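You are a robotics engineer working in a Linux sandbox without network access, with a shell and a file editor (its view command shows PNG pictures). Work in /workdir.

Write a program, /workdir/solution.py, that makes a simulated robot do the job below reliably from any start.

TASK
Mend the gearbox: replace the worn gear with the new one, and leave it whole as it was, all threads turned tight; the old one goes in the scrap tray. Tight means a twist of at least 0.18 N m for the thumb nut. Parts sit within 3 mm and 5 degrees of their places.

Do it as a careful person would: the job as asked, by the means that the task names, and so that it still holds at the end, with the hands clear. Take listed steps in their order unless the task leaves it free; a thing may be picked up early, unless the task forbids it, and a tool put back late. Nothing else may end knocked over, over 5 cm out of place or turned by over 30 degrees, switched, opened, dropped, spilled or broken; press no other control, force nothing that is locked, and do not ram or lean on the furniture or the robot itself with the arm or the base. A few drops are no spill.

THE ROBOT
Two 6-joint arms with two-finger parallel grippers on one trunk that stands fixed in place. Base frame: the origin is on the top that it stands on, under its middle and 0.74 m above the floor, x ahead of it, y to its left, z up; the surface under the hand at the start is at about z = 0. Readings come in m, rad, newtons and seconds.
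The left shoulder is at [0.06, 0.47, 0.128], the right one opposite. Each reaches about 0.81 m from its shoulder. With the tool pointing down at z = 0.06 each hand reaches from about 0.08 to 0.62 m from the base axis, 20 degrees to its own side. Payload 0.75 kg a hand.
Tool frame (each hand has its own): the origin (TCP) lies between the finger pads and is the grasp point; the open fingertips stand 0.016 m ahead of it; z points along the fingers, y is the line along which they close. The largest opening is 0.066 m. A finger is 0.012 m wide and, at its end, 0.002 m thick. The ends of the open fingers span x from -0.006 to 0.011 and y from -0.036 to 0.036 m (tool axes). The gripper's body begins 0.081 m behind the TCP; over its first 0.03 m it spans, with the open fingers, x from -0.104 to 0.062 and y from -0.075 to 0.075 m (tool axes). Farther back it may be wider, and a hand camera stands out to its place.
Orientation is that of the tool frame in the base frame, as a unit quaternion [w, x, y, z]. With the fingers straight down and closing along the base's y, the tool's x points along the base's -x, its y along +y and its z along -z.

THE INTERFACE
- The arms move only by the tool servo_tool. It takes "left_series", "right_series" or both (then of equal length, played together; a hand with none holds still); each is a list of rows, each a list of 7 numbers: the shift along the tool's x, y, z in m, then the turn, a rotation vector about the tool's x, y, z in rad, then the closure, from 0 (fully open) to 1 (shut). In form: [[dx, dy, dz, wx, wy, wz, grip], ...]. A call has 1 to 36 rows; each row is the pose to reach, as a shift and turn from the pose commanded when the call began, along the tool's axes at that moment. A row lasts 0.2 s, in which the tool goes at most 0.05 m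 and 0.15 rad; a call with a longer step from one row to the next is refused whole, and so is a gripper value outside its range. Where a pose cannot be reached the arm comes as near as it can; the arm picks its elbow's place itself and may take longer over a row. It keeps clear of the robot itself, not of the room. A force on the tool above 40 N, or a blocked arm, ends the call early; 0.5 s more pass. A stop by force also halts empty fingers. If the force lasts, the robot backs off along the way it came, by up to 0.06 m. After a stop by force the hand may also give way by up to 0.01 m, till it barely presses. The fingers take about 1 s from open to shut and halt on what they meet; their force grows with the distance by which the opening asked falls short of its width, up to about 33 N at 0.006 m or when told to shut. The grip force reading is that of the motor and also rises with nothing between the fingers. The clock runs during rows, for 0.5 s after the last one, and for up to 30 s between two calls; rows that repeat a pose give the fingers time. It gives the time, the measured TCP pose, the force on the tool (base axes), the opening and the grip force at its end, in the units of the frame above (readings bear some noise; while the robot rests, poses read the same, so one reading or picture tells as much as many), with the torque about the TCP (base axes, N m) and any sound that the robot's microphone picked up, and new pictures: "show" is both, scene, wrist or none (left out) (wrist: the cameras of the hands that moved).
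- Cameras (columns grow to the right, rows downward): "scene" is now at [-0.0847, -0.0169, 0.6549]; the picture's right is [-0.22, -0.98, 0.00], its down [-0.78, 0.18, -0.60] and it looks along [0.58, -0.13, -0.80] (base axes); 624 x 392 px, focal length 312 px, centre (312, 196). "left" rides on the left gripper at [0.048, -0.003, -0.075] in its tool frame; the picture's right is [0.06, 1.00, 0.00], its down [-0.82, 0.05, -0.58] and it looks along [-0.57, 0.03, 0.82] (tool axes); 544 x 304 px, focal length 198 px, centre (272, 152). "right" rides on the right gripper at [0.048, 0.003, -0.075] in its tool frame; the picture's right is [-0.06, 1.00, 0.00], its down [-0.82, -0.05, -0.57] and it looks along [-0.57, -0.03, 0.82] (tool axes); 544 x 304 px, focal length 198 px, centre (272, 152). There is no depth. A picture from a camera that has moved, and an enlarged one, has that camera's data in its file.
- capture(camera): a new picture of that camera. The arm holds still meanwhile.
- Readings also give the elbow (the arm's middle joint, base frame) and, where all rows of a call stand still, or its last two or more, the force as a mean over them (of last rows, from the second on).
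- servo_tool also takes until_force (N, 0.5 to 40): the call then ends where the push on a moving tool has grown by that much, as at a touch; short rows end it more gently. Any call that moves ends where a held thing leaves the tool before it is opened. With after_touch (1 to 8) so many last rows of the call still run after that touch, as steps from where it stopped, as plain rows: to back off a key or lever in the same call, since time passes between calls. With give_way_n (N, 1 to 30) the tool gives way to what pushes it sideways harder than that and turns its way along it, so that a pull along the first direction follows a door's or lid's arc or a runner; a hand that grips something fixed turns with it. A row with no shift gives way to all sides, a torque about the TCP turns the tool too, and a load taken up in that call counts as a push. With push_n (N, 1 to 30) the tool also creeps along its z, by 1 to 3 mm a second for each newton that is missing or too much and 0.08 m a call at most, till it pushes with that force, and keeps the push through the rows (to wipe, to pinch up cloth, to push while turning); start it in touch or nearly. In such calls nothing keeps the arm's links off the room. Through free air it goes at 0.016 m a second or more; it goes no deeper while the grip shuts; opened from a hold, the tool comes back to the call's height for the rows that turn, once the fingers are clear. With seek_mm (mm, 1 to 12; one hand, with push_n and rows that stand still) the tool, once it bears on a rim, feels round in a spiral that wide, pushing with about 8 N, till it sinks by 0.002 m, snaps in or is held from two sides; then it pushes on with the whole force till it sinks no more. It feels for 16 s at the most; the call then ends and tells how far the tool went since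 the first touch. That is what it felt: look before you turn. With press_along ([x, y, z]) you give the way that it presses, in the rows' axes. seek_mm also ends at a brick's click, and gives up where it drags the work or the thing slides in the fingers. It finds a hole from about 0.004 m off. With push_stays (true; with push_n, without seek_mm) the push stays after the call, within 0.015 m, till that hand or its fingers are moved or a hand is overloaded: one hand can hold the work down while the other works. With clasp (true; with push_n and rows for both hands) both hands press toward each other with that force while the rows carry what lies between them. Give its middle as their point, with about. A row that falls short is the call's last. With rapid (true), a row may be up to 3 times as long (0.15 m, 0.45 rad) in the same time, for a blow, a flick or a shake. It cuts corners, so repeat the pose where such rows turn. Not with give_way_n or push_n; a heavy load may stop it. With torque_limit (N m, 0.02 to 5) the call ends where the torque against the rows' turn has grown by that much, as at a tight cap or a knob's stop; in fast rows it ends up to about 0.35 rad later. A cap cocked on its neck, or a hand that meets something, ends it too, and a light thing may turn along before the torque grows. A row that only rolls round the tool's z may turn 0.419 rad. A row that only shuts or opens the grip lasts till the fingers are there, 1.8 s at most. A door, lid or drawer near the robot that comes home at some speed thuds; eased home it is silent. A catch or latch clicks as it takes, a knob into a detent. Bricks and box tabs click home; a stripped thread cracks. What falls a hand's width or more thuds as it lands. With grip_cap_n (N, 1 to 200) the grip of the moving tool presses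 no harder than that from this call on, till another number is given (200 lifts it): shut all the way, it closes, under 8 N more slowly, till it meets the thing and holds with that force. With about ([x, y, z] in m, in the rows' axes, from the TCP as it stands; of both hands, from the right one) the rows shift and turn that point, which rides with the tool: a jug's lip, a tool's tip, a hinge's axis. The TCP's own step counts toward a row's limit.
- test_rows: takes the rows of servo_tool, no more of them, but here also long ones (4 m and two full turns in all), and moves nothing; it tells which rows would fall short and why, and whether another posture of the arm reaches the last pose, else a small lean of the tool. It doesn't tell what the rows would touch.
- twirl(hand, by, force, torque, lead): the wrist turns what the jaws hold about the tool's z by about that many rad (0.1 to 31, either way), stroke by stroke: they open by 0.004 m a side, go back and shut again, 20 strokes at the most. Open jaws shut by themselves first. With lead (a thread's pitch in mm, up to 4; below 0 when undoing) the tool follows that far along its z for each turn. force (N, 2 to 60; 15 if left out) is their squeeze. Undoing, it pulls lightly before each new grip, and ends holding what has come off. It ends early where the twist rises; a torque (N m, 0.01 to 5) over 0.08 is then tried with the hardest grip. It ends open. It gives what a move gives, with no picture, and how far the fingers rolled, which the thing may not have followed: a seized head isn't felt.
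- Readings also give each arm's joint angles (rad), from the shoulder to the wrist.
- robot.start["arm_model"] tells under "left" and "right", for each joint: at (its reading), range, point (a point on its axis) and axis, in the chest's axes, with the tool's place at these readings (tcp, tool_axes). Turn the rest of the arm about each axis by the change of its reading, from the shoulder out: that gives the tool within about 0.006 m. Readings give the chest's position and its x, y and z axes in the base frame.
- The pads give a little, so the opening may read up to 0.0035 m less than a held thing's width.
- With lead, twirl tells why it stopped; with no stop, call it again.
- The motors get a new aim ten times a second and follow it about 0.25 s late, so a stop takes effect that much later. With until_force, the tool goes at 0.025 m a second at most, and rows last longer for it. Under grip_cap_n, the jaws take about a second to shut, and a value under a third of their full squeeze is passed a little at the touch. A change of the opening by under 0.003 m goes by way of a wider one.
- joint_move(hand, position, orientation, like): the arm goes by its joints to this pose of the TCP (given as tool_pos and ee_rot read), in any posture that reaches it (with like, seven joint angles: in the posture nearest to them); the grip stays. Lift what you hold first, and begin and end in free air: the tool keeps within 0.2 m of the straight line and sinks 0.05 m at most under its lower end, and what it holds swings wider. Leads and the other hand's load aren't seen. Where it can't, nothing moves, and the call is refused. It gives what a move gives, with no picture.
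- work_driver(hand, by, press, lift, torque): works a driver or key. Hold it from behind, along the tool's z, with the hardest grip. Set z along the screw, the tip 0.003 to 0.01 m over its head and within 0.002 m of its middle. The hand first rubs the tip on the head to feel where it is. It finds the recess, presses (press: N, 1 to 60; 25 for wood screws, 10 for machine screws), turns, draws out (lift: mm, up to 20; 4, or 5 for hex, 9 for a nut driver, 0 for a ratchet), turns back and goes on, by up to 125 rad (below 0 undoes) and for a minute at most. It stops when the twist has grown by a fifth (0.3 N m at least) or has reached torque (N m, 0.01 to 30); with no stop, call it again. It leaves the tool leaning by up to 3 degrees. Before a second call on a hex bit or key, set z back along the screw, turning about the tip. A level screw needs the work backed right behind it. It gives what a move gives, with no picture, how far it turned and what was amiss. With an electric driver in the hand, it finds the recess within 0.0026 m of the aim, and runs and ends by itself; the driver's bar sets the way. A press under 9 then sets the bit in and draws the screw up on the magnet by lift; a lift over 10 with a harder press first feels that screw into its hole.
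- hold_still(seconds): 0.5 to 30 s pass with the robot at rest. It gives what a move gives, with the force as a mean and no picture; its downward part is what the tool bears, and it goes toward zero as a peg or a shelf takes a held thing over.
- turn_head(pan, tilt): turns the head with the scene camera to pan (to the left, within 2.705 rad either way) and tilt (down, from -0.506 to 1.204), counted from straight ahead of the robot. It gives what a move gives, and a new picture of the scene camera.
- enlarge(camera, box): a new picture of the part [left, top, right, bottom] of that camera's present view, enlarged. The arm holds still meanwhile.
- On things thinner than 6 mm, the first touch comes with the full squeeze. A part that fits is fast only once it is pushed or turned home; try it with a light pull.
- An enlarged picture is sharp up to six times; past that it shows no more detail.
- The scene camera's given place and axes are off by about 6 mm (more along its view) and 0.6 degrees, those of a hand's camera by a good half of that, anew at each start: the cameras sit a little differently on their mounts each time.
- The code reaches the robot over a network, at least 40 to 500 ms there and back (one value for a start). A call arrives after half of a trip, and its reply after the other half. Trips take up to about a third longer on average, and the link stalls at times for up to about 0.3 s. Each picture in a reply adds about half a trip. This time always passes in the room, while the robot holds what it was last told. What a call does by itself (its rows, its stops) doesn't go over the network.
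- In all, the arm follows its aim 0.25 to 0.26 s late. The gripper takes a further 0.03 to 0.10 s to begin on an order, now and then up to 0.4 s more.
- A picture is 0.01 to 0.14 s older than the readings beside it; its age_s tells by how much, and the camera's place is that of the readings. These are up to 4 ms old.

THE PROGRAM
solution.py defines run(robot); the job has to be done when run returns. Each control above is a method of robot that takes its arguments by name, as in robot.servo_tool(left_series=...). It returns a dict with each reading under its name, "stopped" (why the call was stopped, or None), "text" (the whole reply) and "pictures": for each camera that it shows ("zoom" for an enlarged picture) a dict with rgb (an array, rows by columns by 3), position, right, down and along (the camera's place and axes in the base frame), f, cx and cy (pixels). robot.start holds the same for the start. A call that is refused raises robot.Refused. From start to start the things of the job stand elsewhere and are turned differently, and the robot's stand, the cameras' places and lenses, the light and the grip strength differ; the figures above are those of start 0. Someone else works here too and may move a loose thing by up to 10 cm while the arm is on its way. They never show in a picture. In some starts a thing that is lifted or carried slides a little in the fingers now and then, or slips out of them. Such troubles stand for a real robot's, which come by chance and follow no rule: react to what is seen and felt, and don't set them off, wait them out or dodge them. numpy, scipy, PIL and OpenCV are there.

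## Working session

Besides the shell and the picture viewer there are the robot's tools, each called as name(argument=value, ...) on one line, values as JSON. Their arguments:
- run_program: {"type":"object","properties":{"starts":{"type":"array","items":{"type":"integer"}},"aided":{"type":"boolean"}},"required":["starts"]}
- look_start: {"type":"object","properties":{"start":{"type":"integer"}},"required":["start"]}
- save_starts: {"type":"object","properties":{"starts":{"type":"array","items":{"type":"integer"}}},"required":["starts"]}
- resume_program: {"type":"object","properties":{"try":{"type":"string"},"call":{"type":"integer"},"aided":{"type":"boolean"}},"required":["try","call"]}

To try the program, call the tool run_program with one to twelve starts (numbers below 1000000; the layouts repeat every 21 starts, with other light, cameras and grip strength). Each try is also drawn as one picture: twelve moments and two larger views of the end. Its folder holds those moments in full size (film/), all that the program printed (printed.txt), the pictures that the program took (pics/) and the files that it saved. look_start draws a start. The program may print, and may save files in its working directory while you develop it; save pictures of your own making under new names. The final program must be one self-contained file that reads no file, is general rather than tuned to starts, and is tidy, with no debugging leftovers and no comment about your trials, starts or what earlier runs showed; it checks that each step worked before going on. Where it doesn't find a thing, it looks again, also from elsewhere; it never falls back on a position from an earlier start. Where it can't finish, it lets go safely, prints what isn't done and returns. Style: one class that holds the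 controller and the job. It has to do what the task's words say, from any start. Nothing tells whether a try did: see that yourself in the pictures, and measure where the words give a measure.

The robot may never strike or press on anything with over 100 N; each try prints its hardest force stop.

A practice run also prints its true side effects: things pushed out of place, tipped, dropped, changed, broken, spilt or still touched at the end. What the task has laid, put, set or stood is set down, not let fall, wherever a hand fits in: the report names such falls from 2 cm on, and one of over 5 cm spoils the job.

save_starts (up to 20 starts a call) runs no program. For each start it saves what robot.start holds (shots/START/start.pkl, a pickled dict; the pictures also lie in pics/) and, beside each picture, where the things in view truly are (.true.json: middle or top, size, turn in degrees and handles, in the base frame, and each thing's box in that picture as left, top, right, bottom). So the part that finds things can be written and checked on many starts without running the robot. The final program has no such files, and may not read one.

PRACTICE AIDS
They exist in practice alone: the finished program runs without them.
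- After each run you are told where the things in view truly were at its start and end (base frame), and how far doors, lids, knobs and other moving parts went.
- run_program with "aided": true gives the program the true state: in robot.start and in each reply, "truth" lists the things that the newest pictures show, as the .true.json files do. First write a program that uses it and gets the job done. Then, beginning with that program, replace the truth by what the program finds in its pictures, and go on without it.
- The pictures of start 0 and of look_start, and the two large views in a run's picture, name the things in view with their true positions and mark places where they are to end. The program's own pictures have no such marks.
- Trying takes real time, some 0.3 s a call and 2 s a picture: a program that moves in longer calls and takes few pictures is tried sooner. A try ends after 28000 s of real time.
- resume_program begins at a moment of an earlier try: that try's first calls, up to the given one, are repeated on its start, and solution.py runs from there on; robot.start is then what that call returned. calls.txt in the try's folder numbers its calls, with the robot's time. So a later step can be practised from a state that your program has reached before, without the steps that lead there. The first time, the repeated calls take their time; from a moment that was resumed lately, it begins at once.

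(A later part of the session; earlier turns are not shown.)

```bash
cd /workdir; for s in 42 56; do echo "=== $s"; ls runs/030_start$s | tr '\n' ' ' | cut -c1-600; echo; grep -E "INJECT|SOUGHT|TROUBLE|identify|best_grasp|STOP|STEP" -A0 runs/030_start$s/log.txt | grep -v '^--' | cut -c1-170 | sed -n '8,200p'; done
```

```text
=== 42
calls.txt case_0108.pkl case_0122.pkl case_0153.pkl case_0167.pkl case_0183.pkl case_0197.pkl case_0213.pkl case_0227.pkl case_0243.pkl case_0257.pkl case_0288.pkl case_0302.pkl case_0334.pkl case_0348.pkl case_0402.pkl case_0416.pkl case_0432.pkl case_0446.pkl case_0462.pkl case_0476.pkl case_0492.pkl case_0506.pkl case_0522.pkl case_0536.pkl case_0573.pkl case_0587.pkl case_0603.pkl case_0617.pkl case_0633.pkl case_0647.pkl case_0663.pkl case_0677.pkl case_0693.pkl case_0707.pkl case_0742.pkl case_0756.pkl case_0792.pkl case_0806.pkl case_0840.pkl case_0854.pkl film film.png fits.pkl log.txt

#15 t40 STEP unscrew
#79 t155 STEP redo thumb nut [np.float64(0.06111446906285528), np.float64(0.021767577837320494)]
#82 t157    best_grasp left thumb nut part tilt 0 rel 0 tool tilt 0 roll 17
#94 t172 INJECT drop ('redo', 'thumb nut') [435.98 111.26  91.14]
#96 t174 TROUBLE RuntimeError('injected drop')
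#96 t174 STEP redo thumb nut [np.float64(0.06111446906285528)]
#126 t191    identify left thumb nut [390.73  52.2   62.  ] [390.19  50.78  63.41] -5 tilt 0 0.75
#126 t191 SOUGHT thumb nut [390.13  51.27  63.41] tilt 0 fitted 0.005064742417749769
#129 t196    best_grasp left thumb nut part tilt 0 rel 0 tool tilt 0 roll 16
#139 t208 INJECT drop ('redo', 'thumb nut') [447.6  137.48  89.74]
#141 t211 TROUBLE RuntimeError('injected drop')
#141 t211 STEP redo thumb nut []
#171 t227    identify left thumb nut [1042.96  810.27    0.  ] [1042.96  810.27    0.  ] 0 tilt 0 0.0
#171 t227 TROUBLE RuntimeError('oracle failed')
#171 t227 STEP redo thumb nut []
#201 t271    identify left thumb nut [1042.96  810.27    0.  ] [1042.96  810.27    0.  ] 0 tilt 0 0.0
#201 t271 TROUBLE RuntimeError('oracle failed')
#201 t271 STEP redo thumb nut []
#231 t315    identify left thumb nut [1042.96  810.27    0.  ] [1042.96  810.27    0.  ] 0 tilt 0 0.0
#231 t315 TROUBLE RuntimeError('oracle failed')
#231 t315 STEP redo thumb nut []
#261 t359    identify left thumb nut [1042.96  810.27    0.  ] [1042.96  810.27    0.  ] 0 tilt 0 0.0
#261 t359 TROUBLE RuntimeError('oracle failed')
#261 t359 STEP redo cover [np.float64(0.02065758173586083), np.float64(0.008354199519053071)]
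#264 t391    best_grasp left cover part tilt 0 rel 0 tool tilt 0 roll 7
#274 t404 INJECT drop ('redo', 'cover') [365.01  81.87  88.73]
#276 t406 TROUBLE RuntimeError('injected drop')
#276 t406 STEP redo cover [np.float64(0.02065758173586083)]
#306 t423    identify left cover [389.96  52.08  15.42] [389.97  51.93  12.95] 136 tilt 0 0.99
#306 t423 SOUGHT cover [389.97  51.93  12.95] tilt 0 fitted None
#307 t430    best_grasp left cover part tilt 0 rel 0 tool tilt 0 roll 7
#310 t432    best_grasp left cover part tilt 1 rel 0 tool tilt 1 roll 7
#320 t445 INJECT drop ('redo', 'cover') [350.4  101.81  90.32]
#322 t448 TROUBLE RuntimeError('injected drop')
#322 t448 STEP redo cover []
#352 t464    identify left cover [390.54  52.96  12.  ] [389.84  52.5   12.42] 135 tilt 0 0.95
#352 t464 SOUGHT cover [389.84  52.5   12.42] tilt 0 fitted None
#353 t472    best_grasp left cover part tilt 0 rel 0 tool tilt 0 roll 7
#356 t474    best_grasp left cover part tilt 0 rel 0 tool tilt 0 roll 7
#369 t494 STEP redo double gear [np.float64(0.043673116295978795), np.float64(0.06402245965916636)]
#372 t498    best_grasp left double gear part tilt 0 rel 0 tool tilt 0 roll 7
#388 t518 INJECT drop ('redo', 'double gear') [302.05  74.68 103.05]
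#390 t521 TROUBLE RuntimeError('injected drop')
#390 t521 STEP redo double gear [np.float64(0.043673116295978795)]
#420 t539    identify left double gear [ 296.88 -112.25    0.  ] [ 296.88 -112.25    0.  ] 8 tilt 0 -0.58
#420 t539 TROUBLE RuntimeError('oracle failed')
#420 t539 STEP redo double gear [np.float64(0.043673116295978795)]
#450 t559    identify left double gear [ 296.88 -112.25    0.  ] [ 296.88 -112.25    0.  ] 0 tilt 0 -0.58
#450 t559 TROUBLE RuntimeError('oracle failed')
#450 t559 STEP redo double gear [np.float64(0.043673116295978795)]
#480 t580    identify left double gear [ 296.88 -112.25    0.  ] [ 296.88 -112.25    0.  ] 0 tilt 0 -0.58
#480 t580 TROUBLE RuntimeError('oracle failed')
#480 t580 STEP redo double gear [np.float64(0.043673116295978795)]
#510 t601    identify left double gear [ 296.88 -112.25    0.  ] [ 296.88 -112.25    0.  ] 0 tilt 0 -0.58
#510 t601 TROUBLE RuntimeError('oracle failed')
#510 t601 STEP redo double gear [np.float64(0.043673116295978795)]
#540 t621    identify left double gear [ 296.88 -112.25    0.  ] [ 296.88 -112.25    0.  ] 8 tilt 0 -0.58
#540 t621 TROUBLE RuntimeError('oracle failed')
#540 t621 STEP redo worn gear [np.float64(0.04285009745853223), np.float64(0.03078933292567817)]
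#543 t627    best_grasp left worn gear part tilt 0 rel 0 tool tilt 0 roll 8
#558 t652 INJECT drop ('redo', 'worn gear') [333.82 120.2   64.1 ]
#560 t654 TROUBLE RuntimeError('injected drop')
#561 t655 STEP redo worn gear [np.float64(0.04285009745853223)]
#591 t672    identify left worn gear [382.45  69.51  31.  ] [382.34  71.61  27.92] -6 tilt 20 0.24
#591 t672 TROUBLE RuntimeError('oracle failed')
#591 t672 STEP redo worn gear [np.float64(0.04285009745853223)]
#621 t718    identify left worn gear [382.45  69.51  31.  ] [374.03  77.33  43.13] 3 tilt 29 0.25
#621 t718 TROUBLE RuntimeError('oracle failed')
#621 t718 STEP redo worn gear [np.float64(0.04285009745853223)]
#651 t764    identify left worn gear [382.45  69.51  31.  ] [375.19  72.65  35.12] 4 tilt 31 0.26
#651 t764 TROUBLE RuntimeError('oracle failed')
#651 t764 STEP redo worn gear [np.float64(0.04285009745853223)]
#681 t804    identify left worn gear [382.45  69.51  31.  ] [380.06  68.53  17.87] 15 tilt 26 0.29
#681 t804 TROUBLE RuntimeError('oracle failed')
#681 t804 STEP redo worn gear [np.float64(0.04285009745853223)]
#711 t845    identify left worn gear [382.45  69.51  31.  ] [391.14  60.54   8.15] 3 tilt 0 0.27
#711 t845 TROUBLE RuntimeError('oracle failed')
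#711 t845 STEP redo new gear [np.float64(0.005713693917750546), np.float64(0.07726178374084218)]
#712 t877    best_grasp left new gear part tilt 0 rel 0 tool tilt 0 roll -120
#716 t888    best_grasp left new gear part tilt 1 rel 0 tool tilt 1 roll -120
#727 t907 INJECT drop ('redo', 'new gear') [293.99 167.52  52.08]
#729 t910 TROUBLE RuntimeError('injected drop')
#730 t911 STEP redo new gear [np.float64(0.005713693917750546)]
#760 t926    identify left new gear [328.45 129.51   3.  ] [327.1  128.71   1.54] 22 tilt 0 0.95
#760 t926 SOUGHT new gear [327.1  128.71   1.54] tilt 0 fitted None
#761 t930    best_grasp left new gear part tilt 0 rel 0 tool tilt 0 roll 0
#764 t934    best_grasp left new gear part tilt 0 rel 0 tool tilt 0 roll 0
#778 t953 INJECT drop ('redo', 'new gear') [342.07 106.79  74.82]
#780 t956 TROUBLE RuntimeError('injected drop')
#780 t956 STEP redo new gear []
#810 t972    identify left new gear [365.56  76.4   22.1 ] [370.57  80.74  41.33] -13 tilt 173 0.4
#811 t972    identify left new gear [224.45 151.51   4.  ] [221.32 158.59  26.74] 169 tilt 134 0.79
#811 t972 SOUGHT new gear [221.32 158.59  26.74] tilt 134 fitted None
#812 t1020    best_grasp left new gear part tilt 134 rel 106 tool tilt 38 roll -17
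#815 t1026    best_grasp left new gear part tilt 134 rel 106 tool tilt 38 roll -16
#827 t1044 TROUBLE RuntimeError('again')
#828 t1045 STEP redo new gear []
#858 t1064    identify left new gear [153.45 206.51   3.  ] [152.58 207.2    0.18] 10 tilt 0 0.91
#858 t1064 SOUGHT new gear [152.58 207.2    0.18] tilt 0 fitted None
#859 t1068    best_grasp left new gear part tilt 0 rel 0 tool tilt 0 roll 0
#862 t1072    best_grasp left new gear part tilt 0 rel 0 tool tilt 0 roll 0
=== 56
calls.txt case_0103.pkl case_0117.pkl case_0148.pkl case_0162.pkl case_0217.pkl case_0231.pkl case_0267.pkl case_0281.pkl case_0331.pkl case_0345.pkl case_0361.pkl case_0375.pkl case_0391.pkl case_0405.pkl case_0421.pkl case_0435.pkl case_0451.pkl case_0465.pkl case_0498.pkl case_0512.pkl film film.png fits.pkl log.txt pics printed.txt solution.py state_redocover.pkl state_redothumbnut.pkl state_survey.pkl state_unscrew.pkl 

#14 t11    identify scene cup [ 480.28 -364.75   -0.  ] [ 473.42 -368.4    -0.17] 0 tilt 1 0.37
#15 t11    identify scene cup [217.69 -10.91  -0.  ] [240.68 -12.12  -0.33] 0 tilt 1 0.65
#16 t11    identify scene new gear [114.91  86.71  -0.  ] [124.76  90.62  -1.99] 4 tilt 0 0.78
#18 t46 STEP unscrew
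#73 t153 STEP redo thumb nut [np.float64(0.0719425129736318), np.float64(0.004059080737342686)]
#76 t156    best_grasp left thumb nut part tilt 0 rel 0 tool tilt 0 roll 18
#89 t172 INJECT drop ('redo', 'thumb nut') [375.25 116.17  94.49]
#91 t174 TROUBLE RuntimeError('injected drop')
#91 t174 STEP redo thumb nut [np.float64(0.0719425129736318)]
#121 t194    identify left thumb nut [353.24  89.3   61.8 ] [353.04  89.29  66.52] -6 tilt 0 0.69
#121 t194 SOUGHT thumb nut [353.24  89.3   66.52] tilt 0 fitted 0.007717016104195812
#124 t200    best_grasp left thumb nut part tilt 0 rel 0 tool tilt 0 roll 16
#134 t213 INJECT drop ('redo', 'thumb nut') [409.59 192.36  89.49]
#136 t216 TROUBLE RuntimeError('injected drop')
#136 t216 STEP redo thumb nut []
#166 t234    identify left thumb nut [399.78 136.86   0.  ] [395.01 136.89  -2.58] 2 tilt 0 0.68
#166 t234 SOUGHT thumb nut [395.01 136.89  -2.58] tilt 0 fitted None
#167 t238    best_grasp left thumb nut part tilt 0 rel 0 tool tilt 0 roll -73
#170 t245    best_grasp left thumb nut part tilt 0 rel 0 tool tilt 0 roll -74
#186 t268 STEP redo cover [np.float64(0.020457406700972767), np.float64(0.005480448161830968)]
#189 t272    best_grasp left cover part tilt 0 rel 0 tool tilt 0 roll 10
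#203 t291 INJECT drop ('redo', 'cover') [330.11 118.93  88.3 ]
#205 t294 TROUBLE RuntimeError('injected drop')
#205 t294 STEP redo cover [np.float64(0.020457406700972767)]
#235 t313    identify left cover [350.69  92.37  15.84] [350.74  92.63  12.73] 138 tilt 0 0.94
#235 t313 SOUGHT cover [350.74  92.63  12.73] tilt 0 fitted None
#236 t321    best_grasp left cover part tilt 0 rel 0 tool tilt 0 roll 10
#239 t324    best_grasp left cover part tilt 1 rel 0 tool tilt 1 roll 10
#253 t342 INJECT drop ('redo', 'cover') [318.36 139.31  86.39]
#255 t344 TROUBLE RuntimeError('injected drop')
#255 t344 STEP redo cover []
#285 t363    identify left cover [351.42  93.5   12.  ] [352.88  90.31  28.3 ] 137 tilt 9 0.92
#285 t363 SOUGHT cover [352.88  90.31  28.3 ] tilt 9 fitted None
#286 t395    best_grasp left cover part tilt 9 rel 0 tool tilt 9 roll 10
#289 t398    best_grasp left cover part tilt 9 rel 0 tool tilt 9 roll 10
#303 t419 STEP redo double gear [np.float64(0.030807377802395425), np.float64(0.07513814899354578)]
#306 t423    best_grasp left double gear part tilt 0 rel 0 tool tilt 0 roll 10
#317 t439 INJECT drop ('redo', 'double gear') [392.02 165.68 103.7 ]
#319 t441 TROUBLE RuntimeError('injected drop')
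#319 t441 STEP redo double gear [np.float64(0.030807377802395425)]
#349 t460    identify left double gear [351.51  94.11  16.  ] [359.6   76.43  28.63] 11 tilt 17 -0.19
#349 t460 TROUBLE RuntimeError('oracle failed')
#349 t460 STEP redo double gear [np.float64(0.030807377802395425)]
#379 t504    identify left double gear [351.51  94.11  16.  ] [336.51  79.82  65.24] -94 tilt 151 -0.16
#379 t504 TROUBLE RuntimeError('oracle failed')
#379 t504 STEP redo double gear [np.float64(0.030807377802395425)]
#409 t552    identify left double gear [351.51  94.11  16.  ] [360.56  78.    19.47] -5 tilt 0 -0.21
#409 t552 TROUBLE RuntimeError('oracle failed')
#409 t552 STEP redo double gear [np.float64(0.030807377802395425)]
#439 t599    identify left double gear [351.51  94.11  16.  ] [353.89  83.67  26.83] -1 tilt 12 -0.2
#439 t599 TROUBLE RuntimeError('oracle failed')
#439 t599 STEP redo double gear [np.float64(0.030807377802395425)]
#469 t648    identify left double gear [351.51  94.11  16.  ] [360.02  94.16  32.15] -1 tilt 16 -0.17
#469 t648 TROUBLE RuntimeError('oracle failed')
#469 t648 STEP redo worn gear [np.float64(0.05591211121292096), np.float64(0.06508182687239439)]
#472 t676    best_grasp left worn gear part tilt 0 rel 0 tool tilt 0 roll 11
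#484 t698 INJECT drop ('redo', 'worn gear') [342.14  96.53 177.06]
#486 t700 TROUBLE RuntimeError('injected drop')
#486 t700 STEP redo worn gear [np.float64(0.05591211121292096)]
#512 t711 TROUBLE KeyError('worn gear')
```

```bash
cd /workdir; for s in 59 81; do echo "=== $s"; grep -E "INJECT|SOUGHT|TROUBLE|identify left|best_grasp|STOP" -A0 runs/030_start$s/log.txt | grep -v '^--' | grep -v "part tilt [01] rel 0" | grep -v "injected drop" | cut -c1-150 ; done; tail -25 runs/030_start59/printed.txt | cut -c1-300
```

```text
=== 59
#93 t196 INJECT drop ('redo', 'thumb nut') [425.63 150.33  92.25]
#125 t224    identify left thumb nut [395.97  66.55  56.  ] [396.54  66.71  58.66] -6 tilt 1 0.74
#125 t224 SOUGHT thumb nut [396.54  66.71  58.66] tilt 1 fitted None
#141 t254 INJECT drop ('redo', 'thumb nut') [459.12 115.57  88.21]
#173 t282    identify left thumb nut [462.97  86.55   0.  ] [462.34  85.31   0.59] -9 tilt 0 0.81
#173 t282 SOUGHT thumb nut [462.34  85.31   0.59] tilt 0 fitted None
#205 t338 INJECT drop ('redo', 'cover') [310.7  146.65  78.55]
#237 t366    identify left cover [347.57  84.17  20.  ] [352.31  79.36  20.81] 134 tilt 17 0.95
#237 t366 SOUGHT cover [352.31  79.36  20.81] tilt 17 fitted None
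#238 t398    best_grasp left cover part tilt 17 rel 0 tool tilt 17 roll 7
#241 t402    best_grasp left cover part tilt 17 rel 0 tool tilt 17 roll 7
#262 t430 INJECT drop ('redo', 'cover') [355.12  87.16  86.08]
#294 t458    identify left cover [384.57  48.17  12.  ] [385.07  48.27  12.38] 132 tilt 0 1.0
#294 t458 SOUGHT cover [385.07  48.27  12.38] tilt 0 fitted None
#329 t519 INJECT drop ('redo', 'double gear') [458.21 109.85 104.91]
#361 t546    identify left double gear [448.93 118.67   0.  ] [438.85 114.78  32.77] -104 tilt 136 0.48
#361 t546 SOUGHT double gear [438.85 114.78  32.77] tilt 136 fitted None
#362 t573    best_grasp left double gear part tilt 136 rel 100 tool tilt 36 roll -120
#365 t581 TROUBLE RuntimeError('the double gear is not where it was')
#396 t612    identify left double gear [448.93 118.67   0.  ] [438.94 115.09  32.94] 175 tilt 136 0.52
#396 t612 SOUGHT double gear [438.94 115.09  32.94] tilt 136 fitted None
#397 t642    best_grasp left double gear part tilt 136 rel 103 tool tilt 33 roll 59
#400 t652 TROUBLE RuntimeError('the double gear is not where it was')
#431 t685    identify left double gear [448.93 118.67   0.  ] [438.8  114.71  33.59] 175 tilt 136 0.55
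#431 t685 SOUGHT double gear [438.8  114.71  33.59] tilt 136 fitted None
#432 t716    best_grasp left double gear part tilt 136 rel 100 tool tilt 36 roll -120
#435 t725 TROUBLE RuntimeError('the double gear is not where it was')
#466 t756    identify left double gear [448.93 118.67   0.  ] [439.24 114.84  33.71] 174 tilt 137 0.47
#466 t756 SOUGHT double gear [439.24 114.84  33.71] tilt 137 fitted None
#467 t783    best_grasp left double gear part tilt 137 rel 100 tool tilt 37 roll -119
#470 t791 TROUBLE RuntimeError('the double gear is not where it was')
#501 t823    identify left double gear [448.93 118.67   0.  ] [438.81 115.    33.1 ] 175 tilt 136 0.49
#501 t823 SOUGHT double gear [438.81 115.    33.1 ] tilt 136 fitted None
#502 t849    best_grasp left double gear part tilt 136 rel 100 tool tilt 36 roll -120
#505 t857 TROUBLE RuntimeError('the double gear is not where it was')
#523 t894 INJECT drop ('redo', 'worn gear') [339.45 104.38  92.75]
#555 t922    identify left worn gear [361.81  73.92  21.83] [350.68  63.37  53.38] -71 tilt 116 0.01
#556 t922    identify left worn gear [453.56  78.     3.  ] [453.22  81.77   0.25] -2 tilt 0 0.86
#556 t922 SOUGHT worn gear [453.22  81.77   0.25] tilt 0 fitted None
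#575 t994 INJECT drop ('redo', 'worn gear') [286.67  92.26  90.66]
#607 t1022    identify left worn gear [320.56 115.     9.  ] [325.11 115.06   9.93] 0 tilt 17 0.67
#607 t1022 SOUGHT worn gear [325.11 115.06   9.93] tilt 17 fitted None
#608 t1033    best_grasp left worn gear part tilt 17 rel 0 tool tilt 17 roll -31
#611 t1039    best_grasp left worn gear part tilt 17 rel 0 tool tilt 17 roll -1
#625 t1072    best_grasp left new gear part tilt 19 rel 0 tool tilt 19 roll -61
#628 t1078    best_grasp left new gear part tilt 19 rel 0 tool tilt 19 roll -61
#643 t1102 INJECT drop ('redo', 'new gear') [289.18 167.09  67.27]
#676 t1130    identify left new gear [324.56 111.    10.  ] [329.48 110.46   9.75] -4 tilt 21 0.82
#676 t1130 SOUGHT new gear [329.48 110.46   9.75] tilt 21 fitted None
#677 t1142    best_grasp left new gear part tilt 21 rel 0 tool tilt 21 roll -61
#680 t1148    best_grasp left new gear part tilt 21 rel 0 tool tilt 21 roll -61
#692 t1171 INJECT drop ('redo', 'new gear') [290.29 170.14  67.26]
#724 t1198    identify left new gear [309.56 122.     5.  ] [317.57 118.42  26.25] 23 tilt 133 0.85
#724 t1198 SOUGHT new gear [317.57 118.42  26.25] tilt 133 fitted None
#725 t1219    best_grasp left new gear part tilt 133 rel 86 tool tilt 47 roll 11
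#728 t1232    best_grasp left new gear part tilt 135 rel 86 tool tilt 49 roll 7
#734 t1242 TROUBLE RuntimeError('the new gear is not where it was')
#766 t1277    identify left new gear [306.56 114.     4.  ] [315.42 109.44  26.15] 8 tilt 134 0.86
#766 t1277 SOUGHT new gear [315.42 109.44  26.15] tilt 134 fitted None
#767 t1297    best_grasp left new gear part tilt 134 rel 86 tool tilt 48 roll 10
#771 t1311    best_grasp left new gear part tilt 135 rel 89 tool tilt 46 roll 13
#776 t1319 TROUBLE RuntimeError('the new gear is not where it was')
#808 t1352    identify left new gear [306.56 113.     4.  ] [314.79 109.07  26.13] 22 tilt 134 0.88
#808 t1352 SOUGHT new gear [314.79 109.07  26.13] tilt 134 fitted None
#809 t1368    best_grasp left new gear part tilt 134 rel 86 tool tilt 48 roll 10
#813 t1382    best_grasp left new gear part tilt 134 rel 86 tool tilt 48 roll 12
#824 t1398 TROUBLE RuntimeError('the new gear is not where it was')
#856 t1432    identify left new gear [311.56 114.     4.  ] [318.49 109.15  26.1 ] 9 tilt 134 0.87
#856 t1432 SOUGHT new gear [318.49 109.15  26.1 ] tilt 134 fitted None
#857 t1452    best_grasp left new gear part tilt 134 rel 86 tool tilt 48 roll -4
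#860 t1463    best_grasp left new gear part tilt 152 rel 106 tool tilt 46 roll -4
#879 t1502 TROUBLE RuntimeError('again')
=== 81
#85 t159 INJECT drop ('redo', 'thumb nut') [406.96 178.97  92.48]
#117 t176    identify left thumb nut [384.84 124.99   0.  ] [384.12 123.25   0.43] -9 tilt 0 0.77
#117 t176 SOUGHT thumb nut [384.12 123.25   0.43] tilt 0 fitted None
#141 t213 INJECT drop ('redo', 'thumb nut') [355.77 192.05  92.59]
#173 t230    identify left thumb nut [357.84 111.99  56.  ] [355.97 109.78  56.94] -6 tilt 0 0.71
#173 t230 SOUGHT thumb nut [355.97 109.78  56.94] tilt 0 fitted None
#208 t276 INJECT drop ('redo', 'cover') [326.26 114.39  87.63]
#240 t294    identify left cover [352.62  83.12  12.  ] [349.48  86.03  16.45] 138 tilt 0 1.0
#240 t294 SOUGHT cover [349.48  86.03  16.45] tilt 0 fitted None
#255 t317 INJECT drop ('redo', 'cover') [277.99 181.44  74.39]
#287 t334    identify left cover [317.62 119.12  20.  ] [320.63 114.25  20.73] 135 tilt 17 0.87
#287 t334 SOUGHT cover [320.63 114.25  20.73] tilt 17 fitted None
#288 t365    best_grasp left cover part tilt 17 rel 0 tool tilt 17 roll 9
#291 t369    best_grasp left cover part tilt 17 rel 0 tool tilt 17 roll 9
#318 t403 INJECT drop ('redo', 'double gear') [408.43 146.38  91.6 ]
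#350 t421    identify left double gear [351.78  84.22  16.  ] [351.63  83.69  17.95] 7 tilt 0 0.84
#350 t421 SOUGHT double gear [350.89  83.93  18.48] tilt 0 fitted 0.0
#363 t440 INJECT drop ('redo', 'double gear') [406.84 149.38  90.01]
#395 t455    identify left double gear [1597.84  248.84    0.  ] [1597.84  248.84    0.  ] 0 tilt 0 0.0
#395 t455 TROUBLE RuntimeError('oracle failed')
#425 t473    identify left double gear [1597.84  248.84    0.  ] [1597.84  248.84    0.  ] 0 tilt 0 0.0
#425 t473 TROUBLE RuntimeError('oracle failed')
#455 t490    identify left double gear [1597.84  248.84    0.  ] [1597.84  248.84    0.  ] 0 tilt 0 0.0
#455 t490 TROUBLE RuntimeError('oracle failed')
#485 t507    identify left double gear [1597.84  248.84    0.  ] [1597.84  248.84    0.  ] 0 tilt 0 0.0
#485 t507 TROUBLE RuntimeError('oracle failed')
#503 t536 INJECT drop ('redo', 'worn gear') [313.54 127.43  80.08]
#535 t555    identify left worn gear [326.98 107.17  21.71] [322.9  110.77  -4.35] 12 tilt 0 -0.03
#536 t555    identify left worn gear [226.02  45.58   3.  ] [225.05  47.24   2.29] 0 tilt 0 0.78
#536 t555 SOUGHT worn gear [225.05  47.24   2.29] tilt 0 fitted None
#552 t617 INJECT drop ('redo', 'worn gear') [242.13  85.53  79.63]
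#584 t635    identify left worn gear [280.02 148.58   3.  ] [278.36 146.95   1.79] 7 tilt 0 0.81
#584 t635 SOUGHT worn gear [278.36 146.95   1.79] tilt 0 fitted None
#616 t687 INJECT drop ('redo', 'new gear') [299.97 143.88  79.46]
#648 t704    identify left new gear [343.02  98.58  31.  ] [357.81  97.04  51.51] -3 tilt 28 0.29
#648 t704 TROUBLE RuntimeError('oracle failed')
#678 t746    identify left new gear [343.02  98.58  31.  ] [327.41 104.9    5.36] 3 tilt 1 0.35
#678 t746 TROUBLE RuntimeError('oracle failed')
#708 t784    identify left new gear [343.02  98.58  31.  ] [339.47  95.59  24.96] 3 tilt 21 0.34
#708 t784 TROUBLE RuntimeError('oracle failed')
#738 t829    identify left new gear [343.02  98.58  31.  ] [327.62 106.32   9.85] 3 tilt 1 0.35
#738 t829 TROUBLE RuntimeError('oracle failed')
#768 t873    identify left new gear [343.02  98.58  31.  ] [335.58  89.3   25.56] 4 tilt 20 0.28
#768 t873 TROUBLE RuntimeError('oracle failed')
Trying again, as injected drop.
Trying again, as injected drop.
Trying again, as injected drop.
Trying again, as injected drop.
Trying again, as injected drop.
Trying again, as the double gear is not where it was.
Trying again, as the double gear is not where it was.
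Trying again, as the double gear is not where it was.
Trying again, as the double gear is not where it was.
double gear failed the double gear is not where it was
Trying again, as injected drop.
Trying again, as injected drop.
Trying again, as injected drop.
Trying again, as injected drop.
Trying again, as the new gear is not where it was.
Trying again, as the new gear is not where it was.
Trying again, as the new gear is not where it was.
new gear failed again
```

```bash
cd /workdir; grep -l -E "left the fingers|left the tool|slip" runs/*/log.txt runs/*/printed.txt 2>/dev/null; for f in runs/02[0-8]*/log.txt runs/01*/log.txt; do grep -H -B4 -A2 -E "STOP.*(left|leaves|slip|fell|out)" $f | cut -c1-220; done | head -90
```

```text
runs/021_start101/log.txt
runs/025_start0/log.txt
runs/025_start34/log.txt
runs/026_start26/log.txt
runs/009_start0/printed.txt
runs/025_start34/printed.txt
runs/021_start101/log.txt-      truth thumb nut [0.386, 0.039, 0.075] -80.0 4
runs/021_start101/log.txt-      truth gear cover [0.389, 0.049, 0.035] 135.0 0
runs/021_start101/log.txt-#160 t282    settle 3 [0.59 0.08 0.  ] [ 0.48 -0.51  0.07]
runs/021_start101/log.txt-#161 t284 KEEP grip0
runs/021_start101/log.txt:   #162 STOP stopped in row 14 (left hand): the held thing left the tool; the commanded pose is now the measured one
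runs/021_start101/log.txt-#162 t287    roll -2.9 -0.43 gap 0.0131 F [-0.7, 0.2, -0.9] T [-0.01, -0.01, -0.02] at [-1.24  2.47 83.43]
runs/021_start101/log.txt-      truth thumb nut [0.375, 0.066, 0.068] 87.0 16
runs/024_start0/log.txt-      truth thumb nut [0.389, 0.05, 0.066] 96.0 0
runs/024_start0/log.txt-      truth gear cover [0.389, 0.05, 0.035] 135.0 0
runs/024_start0/log.txt-#204 t365    settle 0 [ 0.19  0.74 -0.38] [-0.51  0.17 -0.  ]
runs/024_start0/log.txt-#205 t367 KEEP grip6
runs/024_start0/log.txt:   #206 STOP stopped in row 3 (left hand): the torque grew by the amount asked; the commanded pose is now the measured one
runs/024_start0/log.txt-#206 t368    roll -2.9 2.74 gap 0.0255 F [0.0, -0.8, -0.4] T [-0.01, 0.01, -0.14] at [-0.24  0.27 76.22]
runs/024_start0/log.txt-      truth thumb nut [0.389, 0.05, 0.066] 84.0 0
runs/024_start101/log.txt-      truth thumb nut [0.389, 0.05, 0.066] 100.0 0
runs/024_start101/log.txt-      truth gear cover [0.389, 0.05, 0.035] 135.0 0
runs/024_start101/log.txt-#198 t384    settle 0 [ 0.04 -0.   -0.53] [-0.94  0.44 -0.  ]
runs/024_start101/log.txt-#199 t386 KEEP grip6
runs/024_start101/log.txt:   #200 STOP stopped in row 3 (left hand): the torque grew by the amount asked; the commanded pose is now the measured one
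runs/024_start101/log.txt-#200 t387    roll -2.9 2.676 gap 0.0249 F [2.1, -2.1, -0.7] T [0.0, -0.04, -0.13] at [-0.04  0.39 76.45]
runs/024_start101/log.txt-      truth thumb nut [0.389, 0.05, 0.066] 86.0 0
runs/025_start0/log.txt-#124 t214    settle 5 [-0.69 -0.1  -0.61] [ 0.31  0.2  -0.09]
runs/025_start0/log.txt-#127 t219    fit double gear held [0.32 0.09 0.34] [-0.23 -0.49 -0.38] 0.86
runs/025_start0/log.txt-#127 t219    grasp double gear [ 2.02 -0.09 40.66] axis [-0.24 -0.09] gap 0.0169
runs/025_start0/log.txt-#128 t219    route left 20 top 131 to [214.9  130.39  55.66]
runs/025_start0/log.txt:   #129 STOP stopped in row 15 (left hand): the held thing left the tool; the commanded pose is now the measured one
runs/025_start0/log.txt-   #129 ['heard: thud']
runs/025_start0/log.txt-#129 t224 TROUBLE RuntimeError('the left arm was stopped on its way')
--
runs/025_start0/log.txt-#320 t511    fit housing [-0.43  0.33 -0.29] [0.01 0.   0.28] 0.92
runs/025_start0/log.txt-#320 t511    fit thumb nut [-0.04 -0.34 -2.06] [ 0.03  0.05 -4.58] 0.76
runs/025_start0/log.txt-#320 t511    seen thumb nut [-0.05 -0.33  0.42] [ 0.03  0.05 -4.58]
runs/025_start0/log.txt-#322 t515    settle 0 [-0.12  0.57 -1.96] [0.   0.39 0.  ]
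runs/025_start0/log.txt:   #324 STOP stopped in row 13 (left hand): the torque grew by the amount asked; the commanded pose is now the measured one
runs/025_start0/log.txt-#324 t520    roll -2.9 -0.402 gap 0.0247 F [0.9, -0.9, 1.6] T [-0.01, 0.12, -0.13] at [ 0.68 -0.56 76.26]
runs/025_start0/log.txt-#327 t522    fit housing [-0.17 -0.38  0.23] [ 0.    0.01 -0.08] 0.87
runs/025_start34/log.txt-#146 t238    fit housing [0.31 0.54 0.5 ] [ 0.01 -0.   -0.04] 0.81
runs/025_start34/log.txt-#147 t240    settle 1 [-0.01  0.26 -0.1 ] [-0.14 -0.14 -0.07]
runs/025_start34/log.txt-#148 t240    fit housing [-0.23  0.29  0.03] [ 0.01 -0.   -0.12] 0.77
runs/025_start34/log.txt-#148 t240    settle 0 [-0.03  0.57 -0.13] [-0.13 -0.15  0.04]
runs/025_start34/log.txt:   #150 STOP stopped in row 9 (left hand): the held thing left the tool; the commanded pose is now the measured one
runs/025_start34/log.txt-#150 t244 TROUBLE RuntimeError('the worn gear has left the fingers')
runs/025_start34/log.txt-      truth drive housing [0.383, -0.015, 0.036] 135.0 0
--
runs/025_start34/log.txt-#287 t418    settle 0 [ 0.6  -0.25  0.12] [-0.17  0.21  0.65]
runs/025_start34/log.txt-#290 t421    fit thumb nut held [-0.68 -0.08 -0.72] [0.31 0.58 0.38] 0.87
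runs/025_start34/log.txt-#290 t421    grasp thumb nut [ 0.04  0.1  19.88] axis [0.53 0.08] gap 0.0242
runs/025_start34/log.txt-#290 t421    route left 29 top 121 to [350.77  18.13 105.25]
runs/025_start34/log.txt:   #291 STOP stopped in row 10 (left hand): the held thing left the tool; the commanded pose is now the measured one
runs/025_start34/log.txt-#291 t425 TROUBLE RuntimeError('the left arm was stopped on its way')
runs/025_start34/log.txt-      truth drive housing [0.383, -0.015, 0.036] 135.0 0
--
runs/025_start34/log.txt-#396 t600    fit housing [-0.02  0.31 -0.15] [-0.01 -0.01 -0.01] 0.88
runs/025_start34/log.txt-#396 t600    fit thumb nut [ 0.17  0.14 -1.73] [ 0.1  -0.09 -4.75] 0.87
runs/025_start34/log.txt-#396 t600    seen thumb nut [0.19 0.16 0.68] [ 0.1  -0.09 -4.75]
runs/025_start34/log.txt-#399 t605    settle 1 [-0.26 -0.6   0.5 ] [ 0.27 -0.81  1.03]
runs/025_start34/log.txt:   #401 STOP stopped in row 13 (left hand): the torque grew by the amount asked; the commanded pose is now the measured one
runs/025_start34/log.txt-#401 t612    roll -2.9 -0.409 gap 0.0251 F [0.0, 1.5, 0.0] T [-0.03, -0.04, -0.19] at [ 1.15 -0.26 77.45]
runs/025_start34/log.txt-#404 t614    fit housing [ 0.47  0.15 -0.02] [0.   0.01 0.08] 0.89
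runs/026_start26/log.txt-#328 t531    fit housing [-0.06 -0.1  -0.05] [-0.   -0.01  0.03] 0.75
runs/026_start26/log.txt-#328 t531    fit thumb nut [ 0.74 -0.3  -2.02] [ 0.11  0.26 -0.85] 0.71
runs/026_start26/log.txt-#328 t531    seen thumb nut [ 0.69 -0.28  1.41] [ 0.11  0.26 -0.85]
runs/026_start26/log.txt-#335 t540    settle 5 [ 0.28 -0.01  0.32] [ 0.18  0.21 -0.11]
runs/026_start26/log.txt:   #337 STOP stopped in row 13 (left hand): the torque grew by the amount asked; the commanded pose is now the measured one
runs/026_start26/log.txt-#337 t547    roll -2.9 -0.508 gap 0.0249 F [0.4, -0.7, 0.0] T [0.0, 0.02, -0.09] at [ 1.02 -0.03 78.67]
runs/026_start26/log.txt-#340 t549    fit housing [-0.46  0.09  0.01] [-0.   -0.01 -0.02] 0.75
--
runs/026_start26/log.txt-#376 t604    fit worn gear held [-0.02 -0.07 -0.52] [-0.   -0.04 -0.53] 0.77
runs/026_start26/log.txt-#376 t604    grasp worn gear [ 2.94 -0.01 30.61] axis [-0.72 -0.13] gap 0.0145
runs/026_start26/log.txt-#376 t604    tray_pose right -7 41
runs/026_start26/log.txt-#376 t604    route right 19 top 328 to [616.19 -82.81  83.98]
runs/026_start26/log.txt:   #378 STOP stopped in row 3 (right hand): the held thing left the tool; the commanded pose is now the measured one
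runs/026_start26/log.txt-   #378 ['heard: thud']
runs/026_start26/log.txt-#378 t614 TROUBLE RuntimeError('the right arm was stopped on its way')
runs/026_start27/log.txt-#126 t228    fit cover [ 0.7   0.01 -1.84] [ 0.06  0.24 -0.01] 0.94
runs/026_start27/log.txt-#126 t228    seen cover [0.51 0.05 0.16] [ 0.06  0.24 -0.01]
runs/026_start27/log.txt-#126 t228    route left 19 top 108 to [364.5   -5.26  77.28]
runs/026_start27/log.txt-#128 t231    fit housing [0.73 1.48 0.11] [-0.    0.01  0.04] 0.96
runs/026_start27/log.txt:   #130 STOP stopped in row 3 (left hand): the force on the tool passed its limit at 44 N (the readings are from after the stop); the commanded pose is now the mea
runs/026_start27/log.txt-#135 t241    settle 7 [-0.17  0.15 -1.96] [-2.23  0.28  0.27]
runs/026_start27/log.txt-#136 t241    fit housing [-0.71  0.9  -0.14] [-0.   -0.   -0.13] 0.83
--
runs/026_start27/log.txt-#513 t721    fit housing [-0.03  0.04 -0.54] [-0.01  0.01  0.15] 0.8
runs/026_start27/log.txt-#513 t721    fit thumb nut [ 0.37  0.2  -2.16] [-0.05  0.03 -3.53] 0.71
runs/026_start27/log.txt-#513 t721    seen thumb nut [0.36 0.19 0.86] [-0.05  0.03 -3.53]
runs/026_start27/log.txt-#518 t728    settle 3 [-0.31  0.48  0.58] [0.59 0.94 0.1 ]
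runs/026_start27/log.txt:   #520 STOP stopped in row 14 (left hand): the torque grew by the amount asked; the commanded pose is now the measured one
runs/026_start27/log.txt-#520 t734    roll -2.9 -0.707 gap 0.0247 F [1.8, -1.3, 1.1] T [0.05, -0.04, -0.11] at [ 0.91 -0.11 77.64]
runs/026_start27/log.txt-#523 t736    fit housing [0.08 0.05 0.15] [-0.01  0.01 -0.04] 0.86
runs/026_start30/log.txt-#369 t643    fit housing [-0.07 -0.12 -0.39] [-0.01 -0.    0.01] 0.97
```

```bash
cd /workdir; cat tools/off.py; cat tools/sf.py; cat tools/pics.py; cat tools/ed.py; grep -n -A22 "^#361" runs/030_start59/log.txt | cut -c1-170 | head -30
```

```text
"""offline helpers: loads the sources, fake robot"""
import sys,pickle,json,glob,time
from PIL import Image
exec(''.join(open(f).read() for f in sorted(glob.glob('/workdir/src/[a-y]_*.py'))))
np.set_printoptions(precision=4,suppress=True,linewidth=200)
class Fake:
    def __init__(s,start): s.start=start
def loadpic(f):
    p=json.load(open(f.replace('.png','.json'))); p['rgb']=np.array(Image.open(f).convert('RGB')); return p
def overlay(view,edges,pose,hulls=None,sc=1.5,gain=1.3,hidden=()):
    im=np.clip(255*(np.asarray(view['rgb'],float)/255.*gain)**0.7,0,255).astype(np.uint8)
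    m=GearboxMender.unhidden(view,[*view['fingers'],*hidden]); im[...,2]=np.where(m>0,im[...,2],np.minimum(im[...,2].astype(int)+40,255))
    im=cv2.resize(im,None,fx=sc,fy=sc,interpolation=cv2.INTER_CUBIC)
    if hulls: edges=GearboxMender.visible(edges,hulls,apply(inv(pose),view['pose'][:3,3]))
    for u in project(view,apply(pose,edges[:,:3])):
        if abs(u).max()<5000: cv2.circle(im,tuple(np.round((u*sc-.5)*16).astype(int)),16,(255,0,0),-1,cv2.LINE_AA,4)
    return im
def sheet(ims,cols,out='/tmp/m.png'):
    h=max(i.shape[0] for i in ims); w=max(i.shape[1] for i in ims); rows=(len(ims)+cols-1)//cols
    M=np.zeros((rows*h,cols*w,3),np.uint8)
    for k,i in enumerate(ims): M[k//cols*h:k//cols*h+i.shape[0],k%cols*w:k%cols*w+i.shape[1]]=i
    Image.fromarray(M).save(out)
def bundle(obs,groups,names,fixed=(),rounds=3,span=.0007,verbose=True):
    """obs: list of [view, pose, hulls, hidden]; groups: list of edge arrays. Solves outward and z offsets per group."""
    K=len(groups); par=np.zeros((K,2)); M=GearboxMender
    base=np.vstack([np.c_[g,np.full(len(g),k)] for k,g in enumerate(groups)])
    for rnd in range(rounds):
        A=np.zeros((2*K,2*K)); b=np.zeros(2*K); parts=[]; cnt=np.zeros((K,2)); rs=[[] for _ in range(K)]
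        e=base.copy(); out=np.cross(e[:,3:6],UP); gi=e[:,7].astype(int); e[:,:3]+=out*par[gi,:1]+UP*par[gi,1:]
        for o in obs:
            v,T,hs,hid=o; mask=M.unhidden(v,[*v['fingers'],*hid]); s=M.visible(e,hs,apply(inv(T),v['pose'][:3,3]))
            if len(o)>4: pass
            s=s[sample(mask,project(v,apply(T,s[:,:3]))[None])[0]>.99]
            sc=v['f']/norm(T[:3,3]-v['pose'][:3,3]); reach=max(3,round(span*sc)); px,n,J=M.imaged(v,s[:,:7],T)
            r=M.edge_offsets(v,s[:,:7],px,n,reach,int(np.clip(.0014*sc,2,12))); g=s[:,7].astype(int); ok=np.isfinite(r)
            np.add.at(cnt[:,0],g,1); np.add.at(cnt[:,1],g[ok&(np.abs(np.nan_to_num(r))<max(.8,.0002*sc))],1)
            r,J,s,g=r[ok],J[ok],s[ok],g[ok]; B=np.zeros((len(r),2*K))
            for k in range(K): rs[k]+=list(r[g==k]/sc*1e3)
            B[np.arange(len(r)),2*g]=(J[:,:3]*(np.cross(s[:,3:6],UP)@T[:3,:3].T)).sum(1); B[np.arange(len(r)),2*g+1]=J[:,:3]@T[:3,2]
            soft=max(.6,.25*reach); w=.3/(soft*(1+(r/soft)**2))**2; C=inv((J.T*w)@J+np.diag([1/.01**2]*3+[1/.1**2]*3)); JB=(J.T*w)@B; Jr=(J.T*w)@r
            A+=(B.T*w)@B-JB.T@C@JB; b+=(B.T*w)@r-JB.T@C@Jr; parts.append((C,JB,Jr))
        sig=np.array([[1e-6 if n+'.'+c in fixed else 4e-4 for c in 'nz'] for n in names]).ravel()
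        d=np.linalg.solve(A+np.diag(1/sig**2),b-par.ravel()/sig**2); par+=d.reshape(K,2)
        for o,(C,JB,Jr) in zip(obs,parts): o[1]=moved(o[1],C@(Jr-JB@d))
    sd=np.sqrt(np.diag(inv(A+np.diag(1/sig**2)))).reshape(K,2)
    for k,n in enumerate(names): print(f'{n:10s} out {par[k,0]*1e3:6.2f} z {par[k,1]*1e3:6.2f}  sd {sd[k,0]*1e3:.2f} {sd[k,1]*1e3:.2f} seen {int(cnt[k,0])} share {cnt[k,1]/max(cnt[k,0],1):.2f} mad {np.median(np.abs(rs[k])) if rs[k] else 0:.2f}')
    return par
def getfits(run):
    F=pickle.load(open(f'/workdir/runs/{run}/fits.pkl','rb'))
    for f in F:
        v=f['view']; v['rgb']=v['rgb'].astype(np.float32); v['tone']=np.log(v['rgb'].mean(2)+12)
    return F
def show(f,sc=1,pose=None,gain=1.3,edges=None):
    im=overlay(f['view'],f['edges'] if edges is None else edges,f['pose'] if pose is None else pose,f['hulls'],sc,gain,f['hidden']).copy()
    cv2.putText(im,f"#{f['n']} {f['tag']} {f['share']:.2f}",(5,15),0,.5,(0,255,0),1,cv2.LINE_AA); return im
exec(open('/workdir/tools/off.py').read())
# usage: sf.py cols scale run:call[:k] ...
ims=[];C={}
for a in sys.argv[3:]:
    run,n,*k=a.split(':'); F=C.setdefault(run,None) or getfits(run); C[run]=F
    ims.append(show([f for f in F if f['n']==int(n)][int(k[0]) if k else -1],float(sys.argv[2])))
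sheet(ims,int(sys.argv[1]))
import sys,glob
import numpy as np
from PIL import Image, ImageDraw
# usage: pics.py cols width run:call ...
cols,w=int(sys.argv[1]),int(sys.argv[2]); ims=[]
for a in sys.argv[3:]:
    run,n=a.split(':')
    for f in sorted(glob.glob(f'/workdir/runs/{run}/pics/{int(n):03d}_*.png')):
        im=Image.open(f).convert('RGB'); im=im.resize((w,int(im.height*w/im.width)))
        im=Image.fromarray((255*np.clip(np.array(im)/255*1.3,0,1)**.7).astype(np.uint8)); ImageDraw.Draw(im).text((4,4),run[4:]+' '+f.split('/')[-1],fill=(0,255,0)); ims.append(im)
h=max(i.height for i in ims); M=Image.new('RGB',(cols*w,(len(ims)+cols-1)//cols*h))
for k,i in enumerate(ims): M.paste(i,(k%cols*w,k//cols*h))
M.save('/tmp/m.png')
import re
H,B,C,S,J,Z=('/workdir/src/'+f for f in ('a_head.py','b_arm.py','c_eye.py','d_survey.py','e_job.py','z_dev.py'))
def sub(f,a,b):
    s=open(f).read(); assert s.count(a)==1,(f,a,s.count(a)); open(f,'w').write(s.replace(a,b))
def method(f,name,text):
    """replaces a method (with its decorator kept) by text"""
    s=open(f).read(); m=list(re.finditer(r'^    def '+name+r'\(.*?(?=^    def |^    @|^    # ---|\Z)',s,re.S|re.M)); assert len(m)==1,(name,len(m))
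    tail=s[m[0].end():]; open(f,'w').write(s[:m[0].start()]+(text.strip('\n')+'\n\n' if text.strip() else '')+tail)
262:#361 t546    identify left double gear [448.93 118.67   0.  ] [438.85 114.78  32.77] -104 tilt 136 0.48
263:#361 t546 SOUGHT double gear [438.85 114.78  32.77] tilt 136 fitted None
264-      truth blue double gear [0.454, 0.119, 0.018] 129.0 137
265-#362 t573    best_grasp left double gear part tilt 136 rel 100 tool tilt 36 roll -120
266-#362 t573    route left 36 top 303 to [437.98  91.54 302.72]
267-#365 t581    fit double gear [-0. -0. -0.] [0. 0. 0.] 0.0
268-#365 t581    fit double gear [-0. -0. -0.] [0. 0. 0.] 0.0
269-#365 t581    fit double gear [-0. -0. -0.] [0. 0. 0.] 0.0
270-#365 t581 TROUBLE RuntimeError('the double gear is not where it was')
271-      truth drive housing [0.418, 0.02, 0.036] 135.0 0
272-      truth thumb nut [0.426, 0.161, 0.008] -142.0 0
273-      truth gear cover [0.343, 0.243, 0.023] 144.0 0
274-      truth blue double gear [0.454, 0.119, 0.018] 129.0 137
275-      truth worn gear [0.365, 0.074, 0.031] 135.0 0
276-      truth gear [0.267, 0.212, 0.02] -47.0 19
277-      truth paper cup [0.279, -0.039, 0.056] 120.0 0
278-#365 t581 RECOVER
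279-#365 t581 STEP redo double gear [np.float64(0.03054713612578905)]
280-#366 t583    route left 46 top 307 to [431.98 121.22 150.  ]
281-#378 t591    route left 67 top 240 to [389.9 408.9 240. ]
282-      truth blue double gear [0.454, 0.119, 0.018] 129.0 137
283-#393 t608    route left 71 top 241 to [438.39 128.19 150.  ]
284-#396 t612    identify left double gear [448.93 118.67   0.  ] [438.94 115.09  32.94] 175 tilt 136 0.52
285-#396 t612 SOUGHT double gear [438.94 115.09  32.94] tilt 136 fitted None
```

```bash
cd /workdir; sed -n '/^#724 .*SOUGHT/,/^#734/p;/^#766 .*SOUGHT/,/^#776/p;/^#808 .*SOUGHT/,/^#824/p;/^#856 .*SOUGHT/,/^#879/p' runs/030_start59/log.txt | cut -c1-150
```

```text
#724 t1198 SOUGHT new gear [317.57 118.42  26.25] tilt 133 fitted None
      truth gear [0.315, 0.124, 0.015] 19.0 133
#725 t1219    best_grasp left new gear part tilt 133 rel 86 tool tilt 47 roll 11
#725 t1219    route left 21 top 143 to [278.83 154.58  57.92]
#727 t1227    fit new gear [ -8.84 -14.01   7.44] [0.09 3.98 0.11] 0.44
#727 t1227    fit new gear [-4.48 -7.    5.7 ] [-1.61  5.87 10.45] 0.4
#727 t1227    fit new gear [-11.61 -16.57   8.62] [-1.53  4.02  0.02] 0.47
#728 t1232    best_grasp left new gear part tilt 135 rel 86 tool tilt 49 roll 7
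#728 t1232    route left 1000 top 60 to [287.91 148.04  51.33]
#730 t1234    fit new gear [1.53 0.07 1.11] [-1.09  0.29 -1.43] 0.49
#730 t1234    fit new gear [1.98 0.06 1.13] [0.77 1.57 2.82] 0.44
#730 t1234    fit new gear [1.91 0.71 0.9 ] [0.05 1.11 1.31] 0.5
#731 t1237    settle 1 [ 0.28  0.37 -0.44] [0.02 0.28 0.01]
#732 t1237    fit new gear [0.66 1.61 1.15] [ 0.03  0.19 -0.08] 0.43
#732 t1237    fit new gear [0.97 2.15 0.85] [-0.49  0.12 -0.14] 0.46
#732 t1237    fit new gear [0.84 3.21 0.51] [-0.74  0.22 -1.04] 0.42
#733 t1240    settle 1 [-0.32  0.06  0.22] [0.49 1.33 0.18]
#734 t1242 TROUBLE RuntimeError('the new gear is not where it was')
#766 t1277 SOUGHT new gear [315.42 109.44  26.15] tilt 134 fitted None
      truth gear [0.312, 0.116, 0.014] 31.0 134
#767 t1297    best_grasp left new gear part tilt 134 rel 86 tool tilt 48 roll 10
#767 t1297    route left 23 top 142 to [277.42 147.51  56.45]
#770 t1305    fit new gear [-10.99 -10.79   8.32] [-2.08 -0.75 -3.12] 0.44
#770 t1305    fit new gear [-4.2  -4.84  5.96] [-2.35 -2.06 -9.37] 0.44
#770 t1305    fit new gear [-11.44 -10.8    8.51] [-0.47 -0.25 -3.82] 0.44
#771 t1311    best_grasp left new gear part tilt 135 rel 89 tool tilt 46 roll 13
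#771 t1311    route left 1000 top 51 to [286.51 138.16  50.04]
#773 t1312    fit new gear [ 0.6   1.63 -0.61] [-0.21 -0.24 -1.02] 0.4
#773 t1312    fit new gear [ 0.83  1.78 -0.61] [-0.19 -0.68 -1.31] 0.48
#773 t1312    fit new gear [ 4.29  4.26 -0.25] [-1.7   2.61  1.46] 0.33
#774 t1316    settle 1 [-0.01 -0.51 -0.87] [-0.17  0.11  0.09]
#775 t1316    fit new gear [0.41 1.06 0.05] [-0.08  0.7   0.6 ] 0.47
#775 t1316    fit new gear [0.49 1.12 0.26] [0.7  0.93 0.62] 0.4
#775 t1316    fit new gear [ 1.8   1.62 -0.15] [2.03 2.05 0.92] 0.4
#775 t1316    settle 0 [-0.13  0.19 -0.1 ] [0.28 0.45 0.82]
#776 t1319 TROUBLE RuntimeError('the new gear is not where it was')
#808 t1352 SOUGHT new gear [314.79 109.07  26.13] tilt 134 fitted None
      truth gear [0.312, 0.115, 0.014] 31.0 134
#809 t1368    best_grasp left new gear part tilt 134 rel 86 tool tilt 48 roll 10
#809 t1368    route left 24 top 143 to [276.83 147.08  56.54]
#812 t1377    fit new gear [1.39 1.76 3.18] [-0.87  1.06  0.82] 0.39
#812 t1377    fit new gear [ -7.06 -12.31   7.48] [-0.33 -0.94 -2.99] 0.46
#812 t1377    fit new gear [-0.95 -4.6   6.37] [-14.32  11.87   5.04] 0.41
#813 t1382    best_grasp left new gear part tilt 134 rel 86 tool tilt 48 roll 12
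#813 t1382    route left 18 top 79 to [286.61 137.22  49.06]
#815 t1384    fit new gear [ 0.38  0.42 -0.68] [-0.2   0.39 -1.59] 0.47
#815 t1384    fit new gear [ 0.5   1.23 -0.81] [ 0.   -0.35  0.42] 0.44
#815 t1384    fit new gear [ 0.82  1.73 -0.96] [-0.08 -1.61 -3.85] 0.48
#817 t1388    settle 2 [-0.22 -0.23 -0.4 ] [-0.15 -0.31 -0.37]
#818 t1388    fit new gear [0.14 1.72 1.5 ] [-0.43 -0.46 -0.51] 0.45
#818 t1388    fit new gear [0.28 1.77 1.53] [-0.44 -1.1  -0.94] 0.43
#818 t1388    fit new gear [0.18 1.02 1.55] [0.01 1.26 0.13] 0.43
#823 t1396    settle 5 [ 0.18  0.05 -0.03] [ 0.09  0.48 -0.01]
#824 t1398 TROUBLE RuntimeError('the new gear is not where it was')
#856 t1432 SOUGHT new gear [318.49 109.15  26.1 ] tilt 134 fitted None
      truth gear [0.317, 0.116, 0.014] 19.0 134
#857 t1452    best_grasp left new gear part tilt 134 rel 86 tool tilt 48 roll -4
#857 t1452    route left 25 top 143 to [289.85 154.69  56.38]
#859 t1458    fit new gear [7.66 8.87 3.5 ] [-12.84   4.77  -0.92] 0.38
#859 t1458    fit new gear [ 1.43 -1.69  7.96] [-15.57   9.08  -1.23] 0.48
#859 t1458    fit new gear [3.52 1.55 5.94] [-14.09   7.08  -2.84] 0.42
#860 t1463    best_grasp left new gear part tilt 152 rel 106 tool tilt 46 roll -4
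#860 t1463    route left 1000 top 58 to [302.93 137.75  41.41]
#862 t1465    fit new gear [ 2.62 -0.08 -0.14] [-0.89  1.58  0.48] 0.54
#862 t1465    fit new gear [ 2.75  0.11 -0.14] [-0.9   1.67  1.15] 0.55
#862 t1465    fit new gear [ 2.75  0.32 -0.12] [-0.99  1.83  0.56] 0.5
#863 t1468    settle 1 [ 0.16 -0.43  0.23] [0.02 0.11 0.37]
#864 t1468    fit new gear [0.46 0.24 1.67] [-0.29  0.23 -0.06] 0.32
#864 t1468    fit new gear [0.89 0.35 1.75] [-0.52  0.19 -0.03] 0.37
#864 t1468    fit new gear [1.14 1.1  1.34] [-1.85 -0.87 -0.78] 0.43
#867 t1473    settle 3 [0.55 0.17 0.07] [ 0.23 -0.26 -0.42]
#870 t1479    route left 18 top 114 to [191.61 175.49  45.45]
#872 t1492    grasp new gear [-2.48  0.08  8.46] axis [55.12 -0.46] gap 0.046 False
#879 t1502 TROUBLE RuntimeError('again')
```

```bash
cd /workdir; python3 tools/sf.py 3 0.9 030_start59:727:0 030_start59:727:2 030_start59:730 030_start59:732 030_start59:770 030_start59:775 030_start59:859 030_start59:862 030_start59:365; python3 - <<'E'
import json,glob
for f in sorted(glob.glob('/workdir/runs/030_start59/pics/*'))[:6]: print(f)
E
```

```text
/workdir/runs/030_start59/pics/000_left.json
/workdir/runs/030_start59/pics/000_left.png
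/workdir/runs/030_start59/pics/000_right.json
/workdir/runs/030_start59/pics/000_right.png
/workdir/runs/030_start59/pics/000_scene.json
/workdir/runs/030_start59/pics/000_scene.png
```

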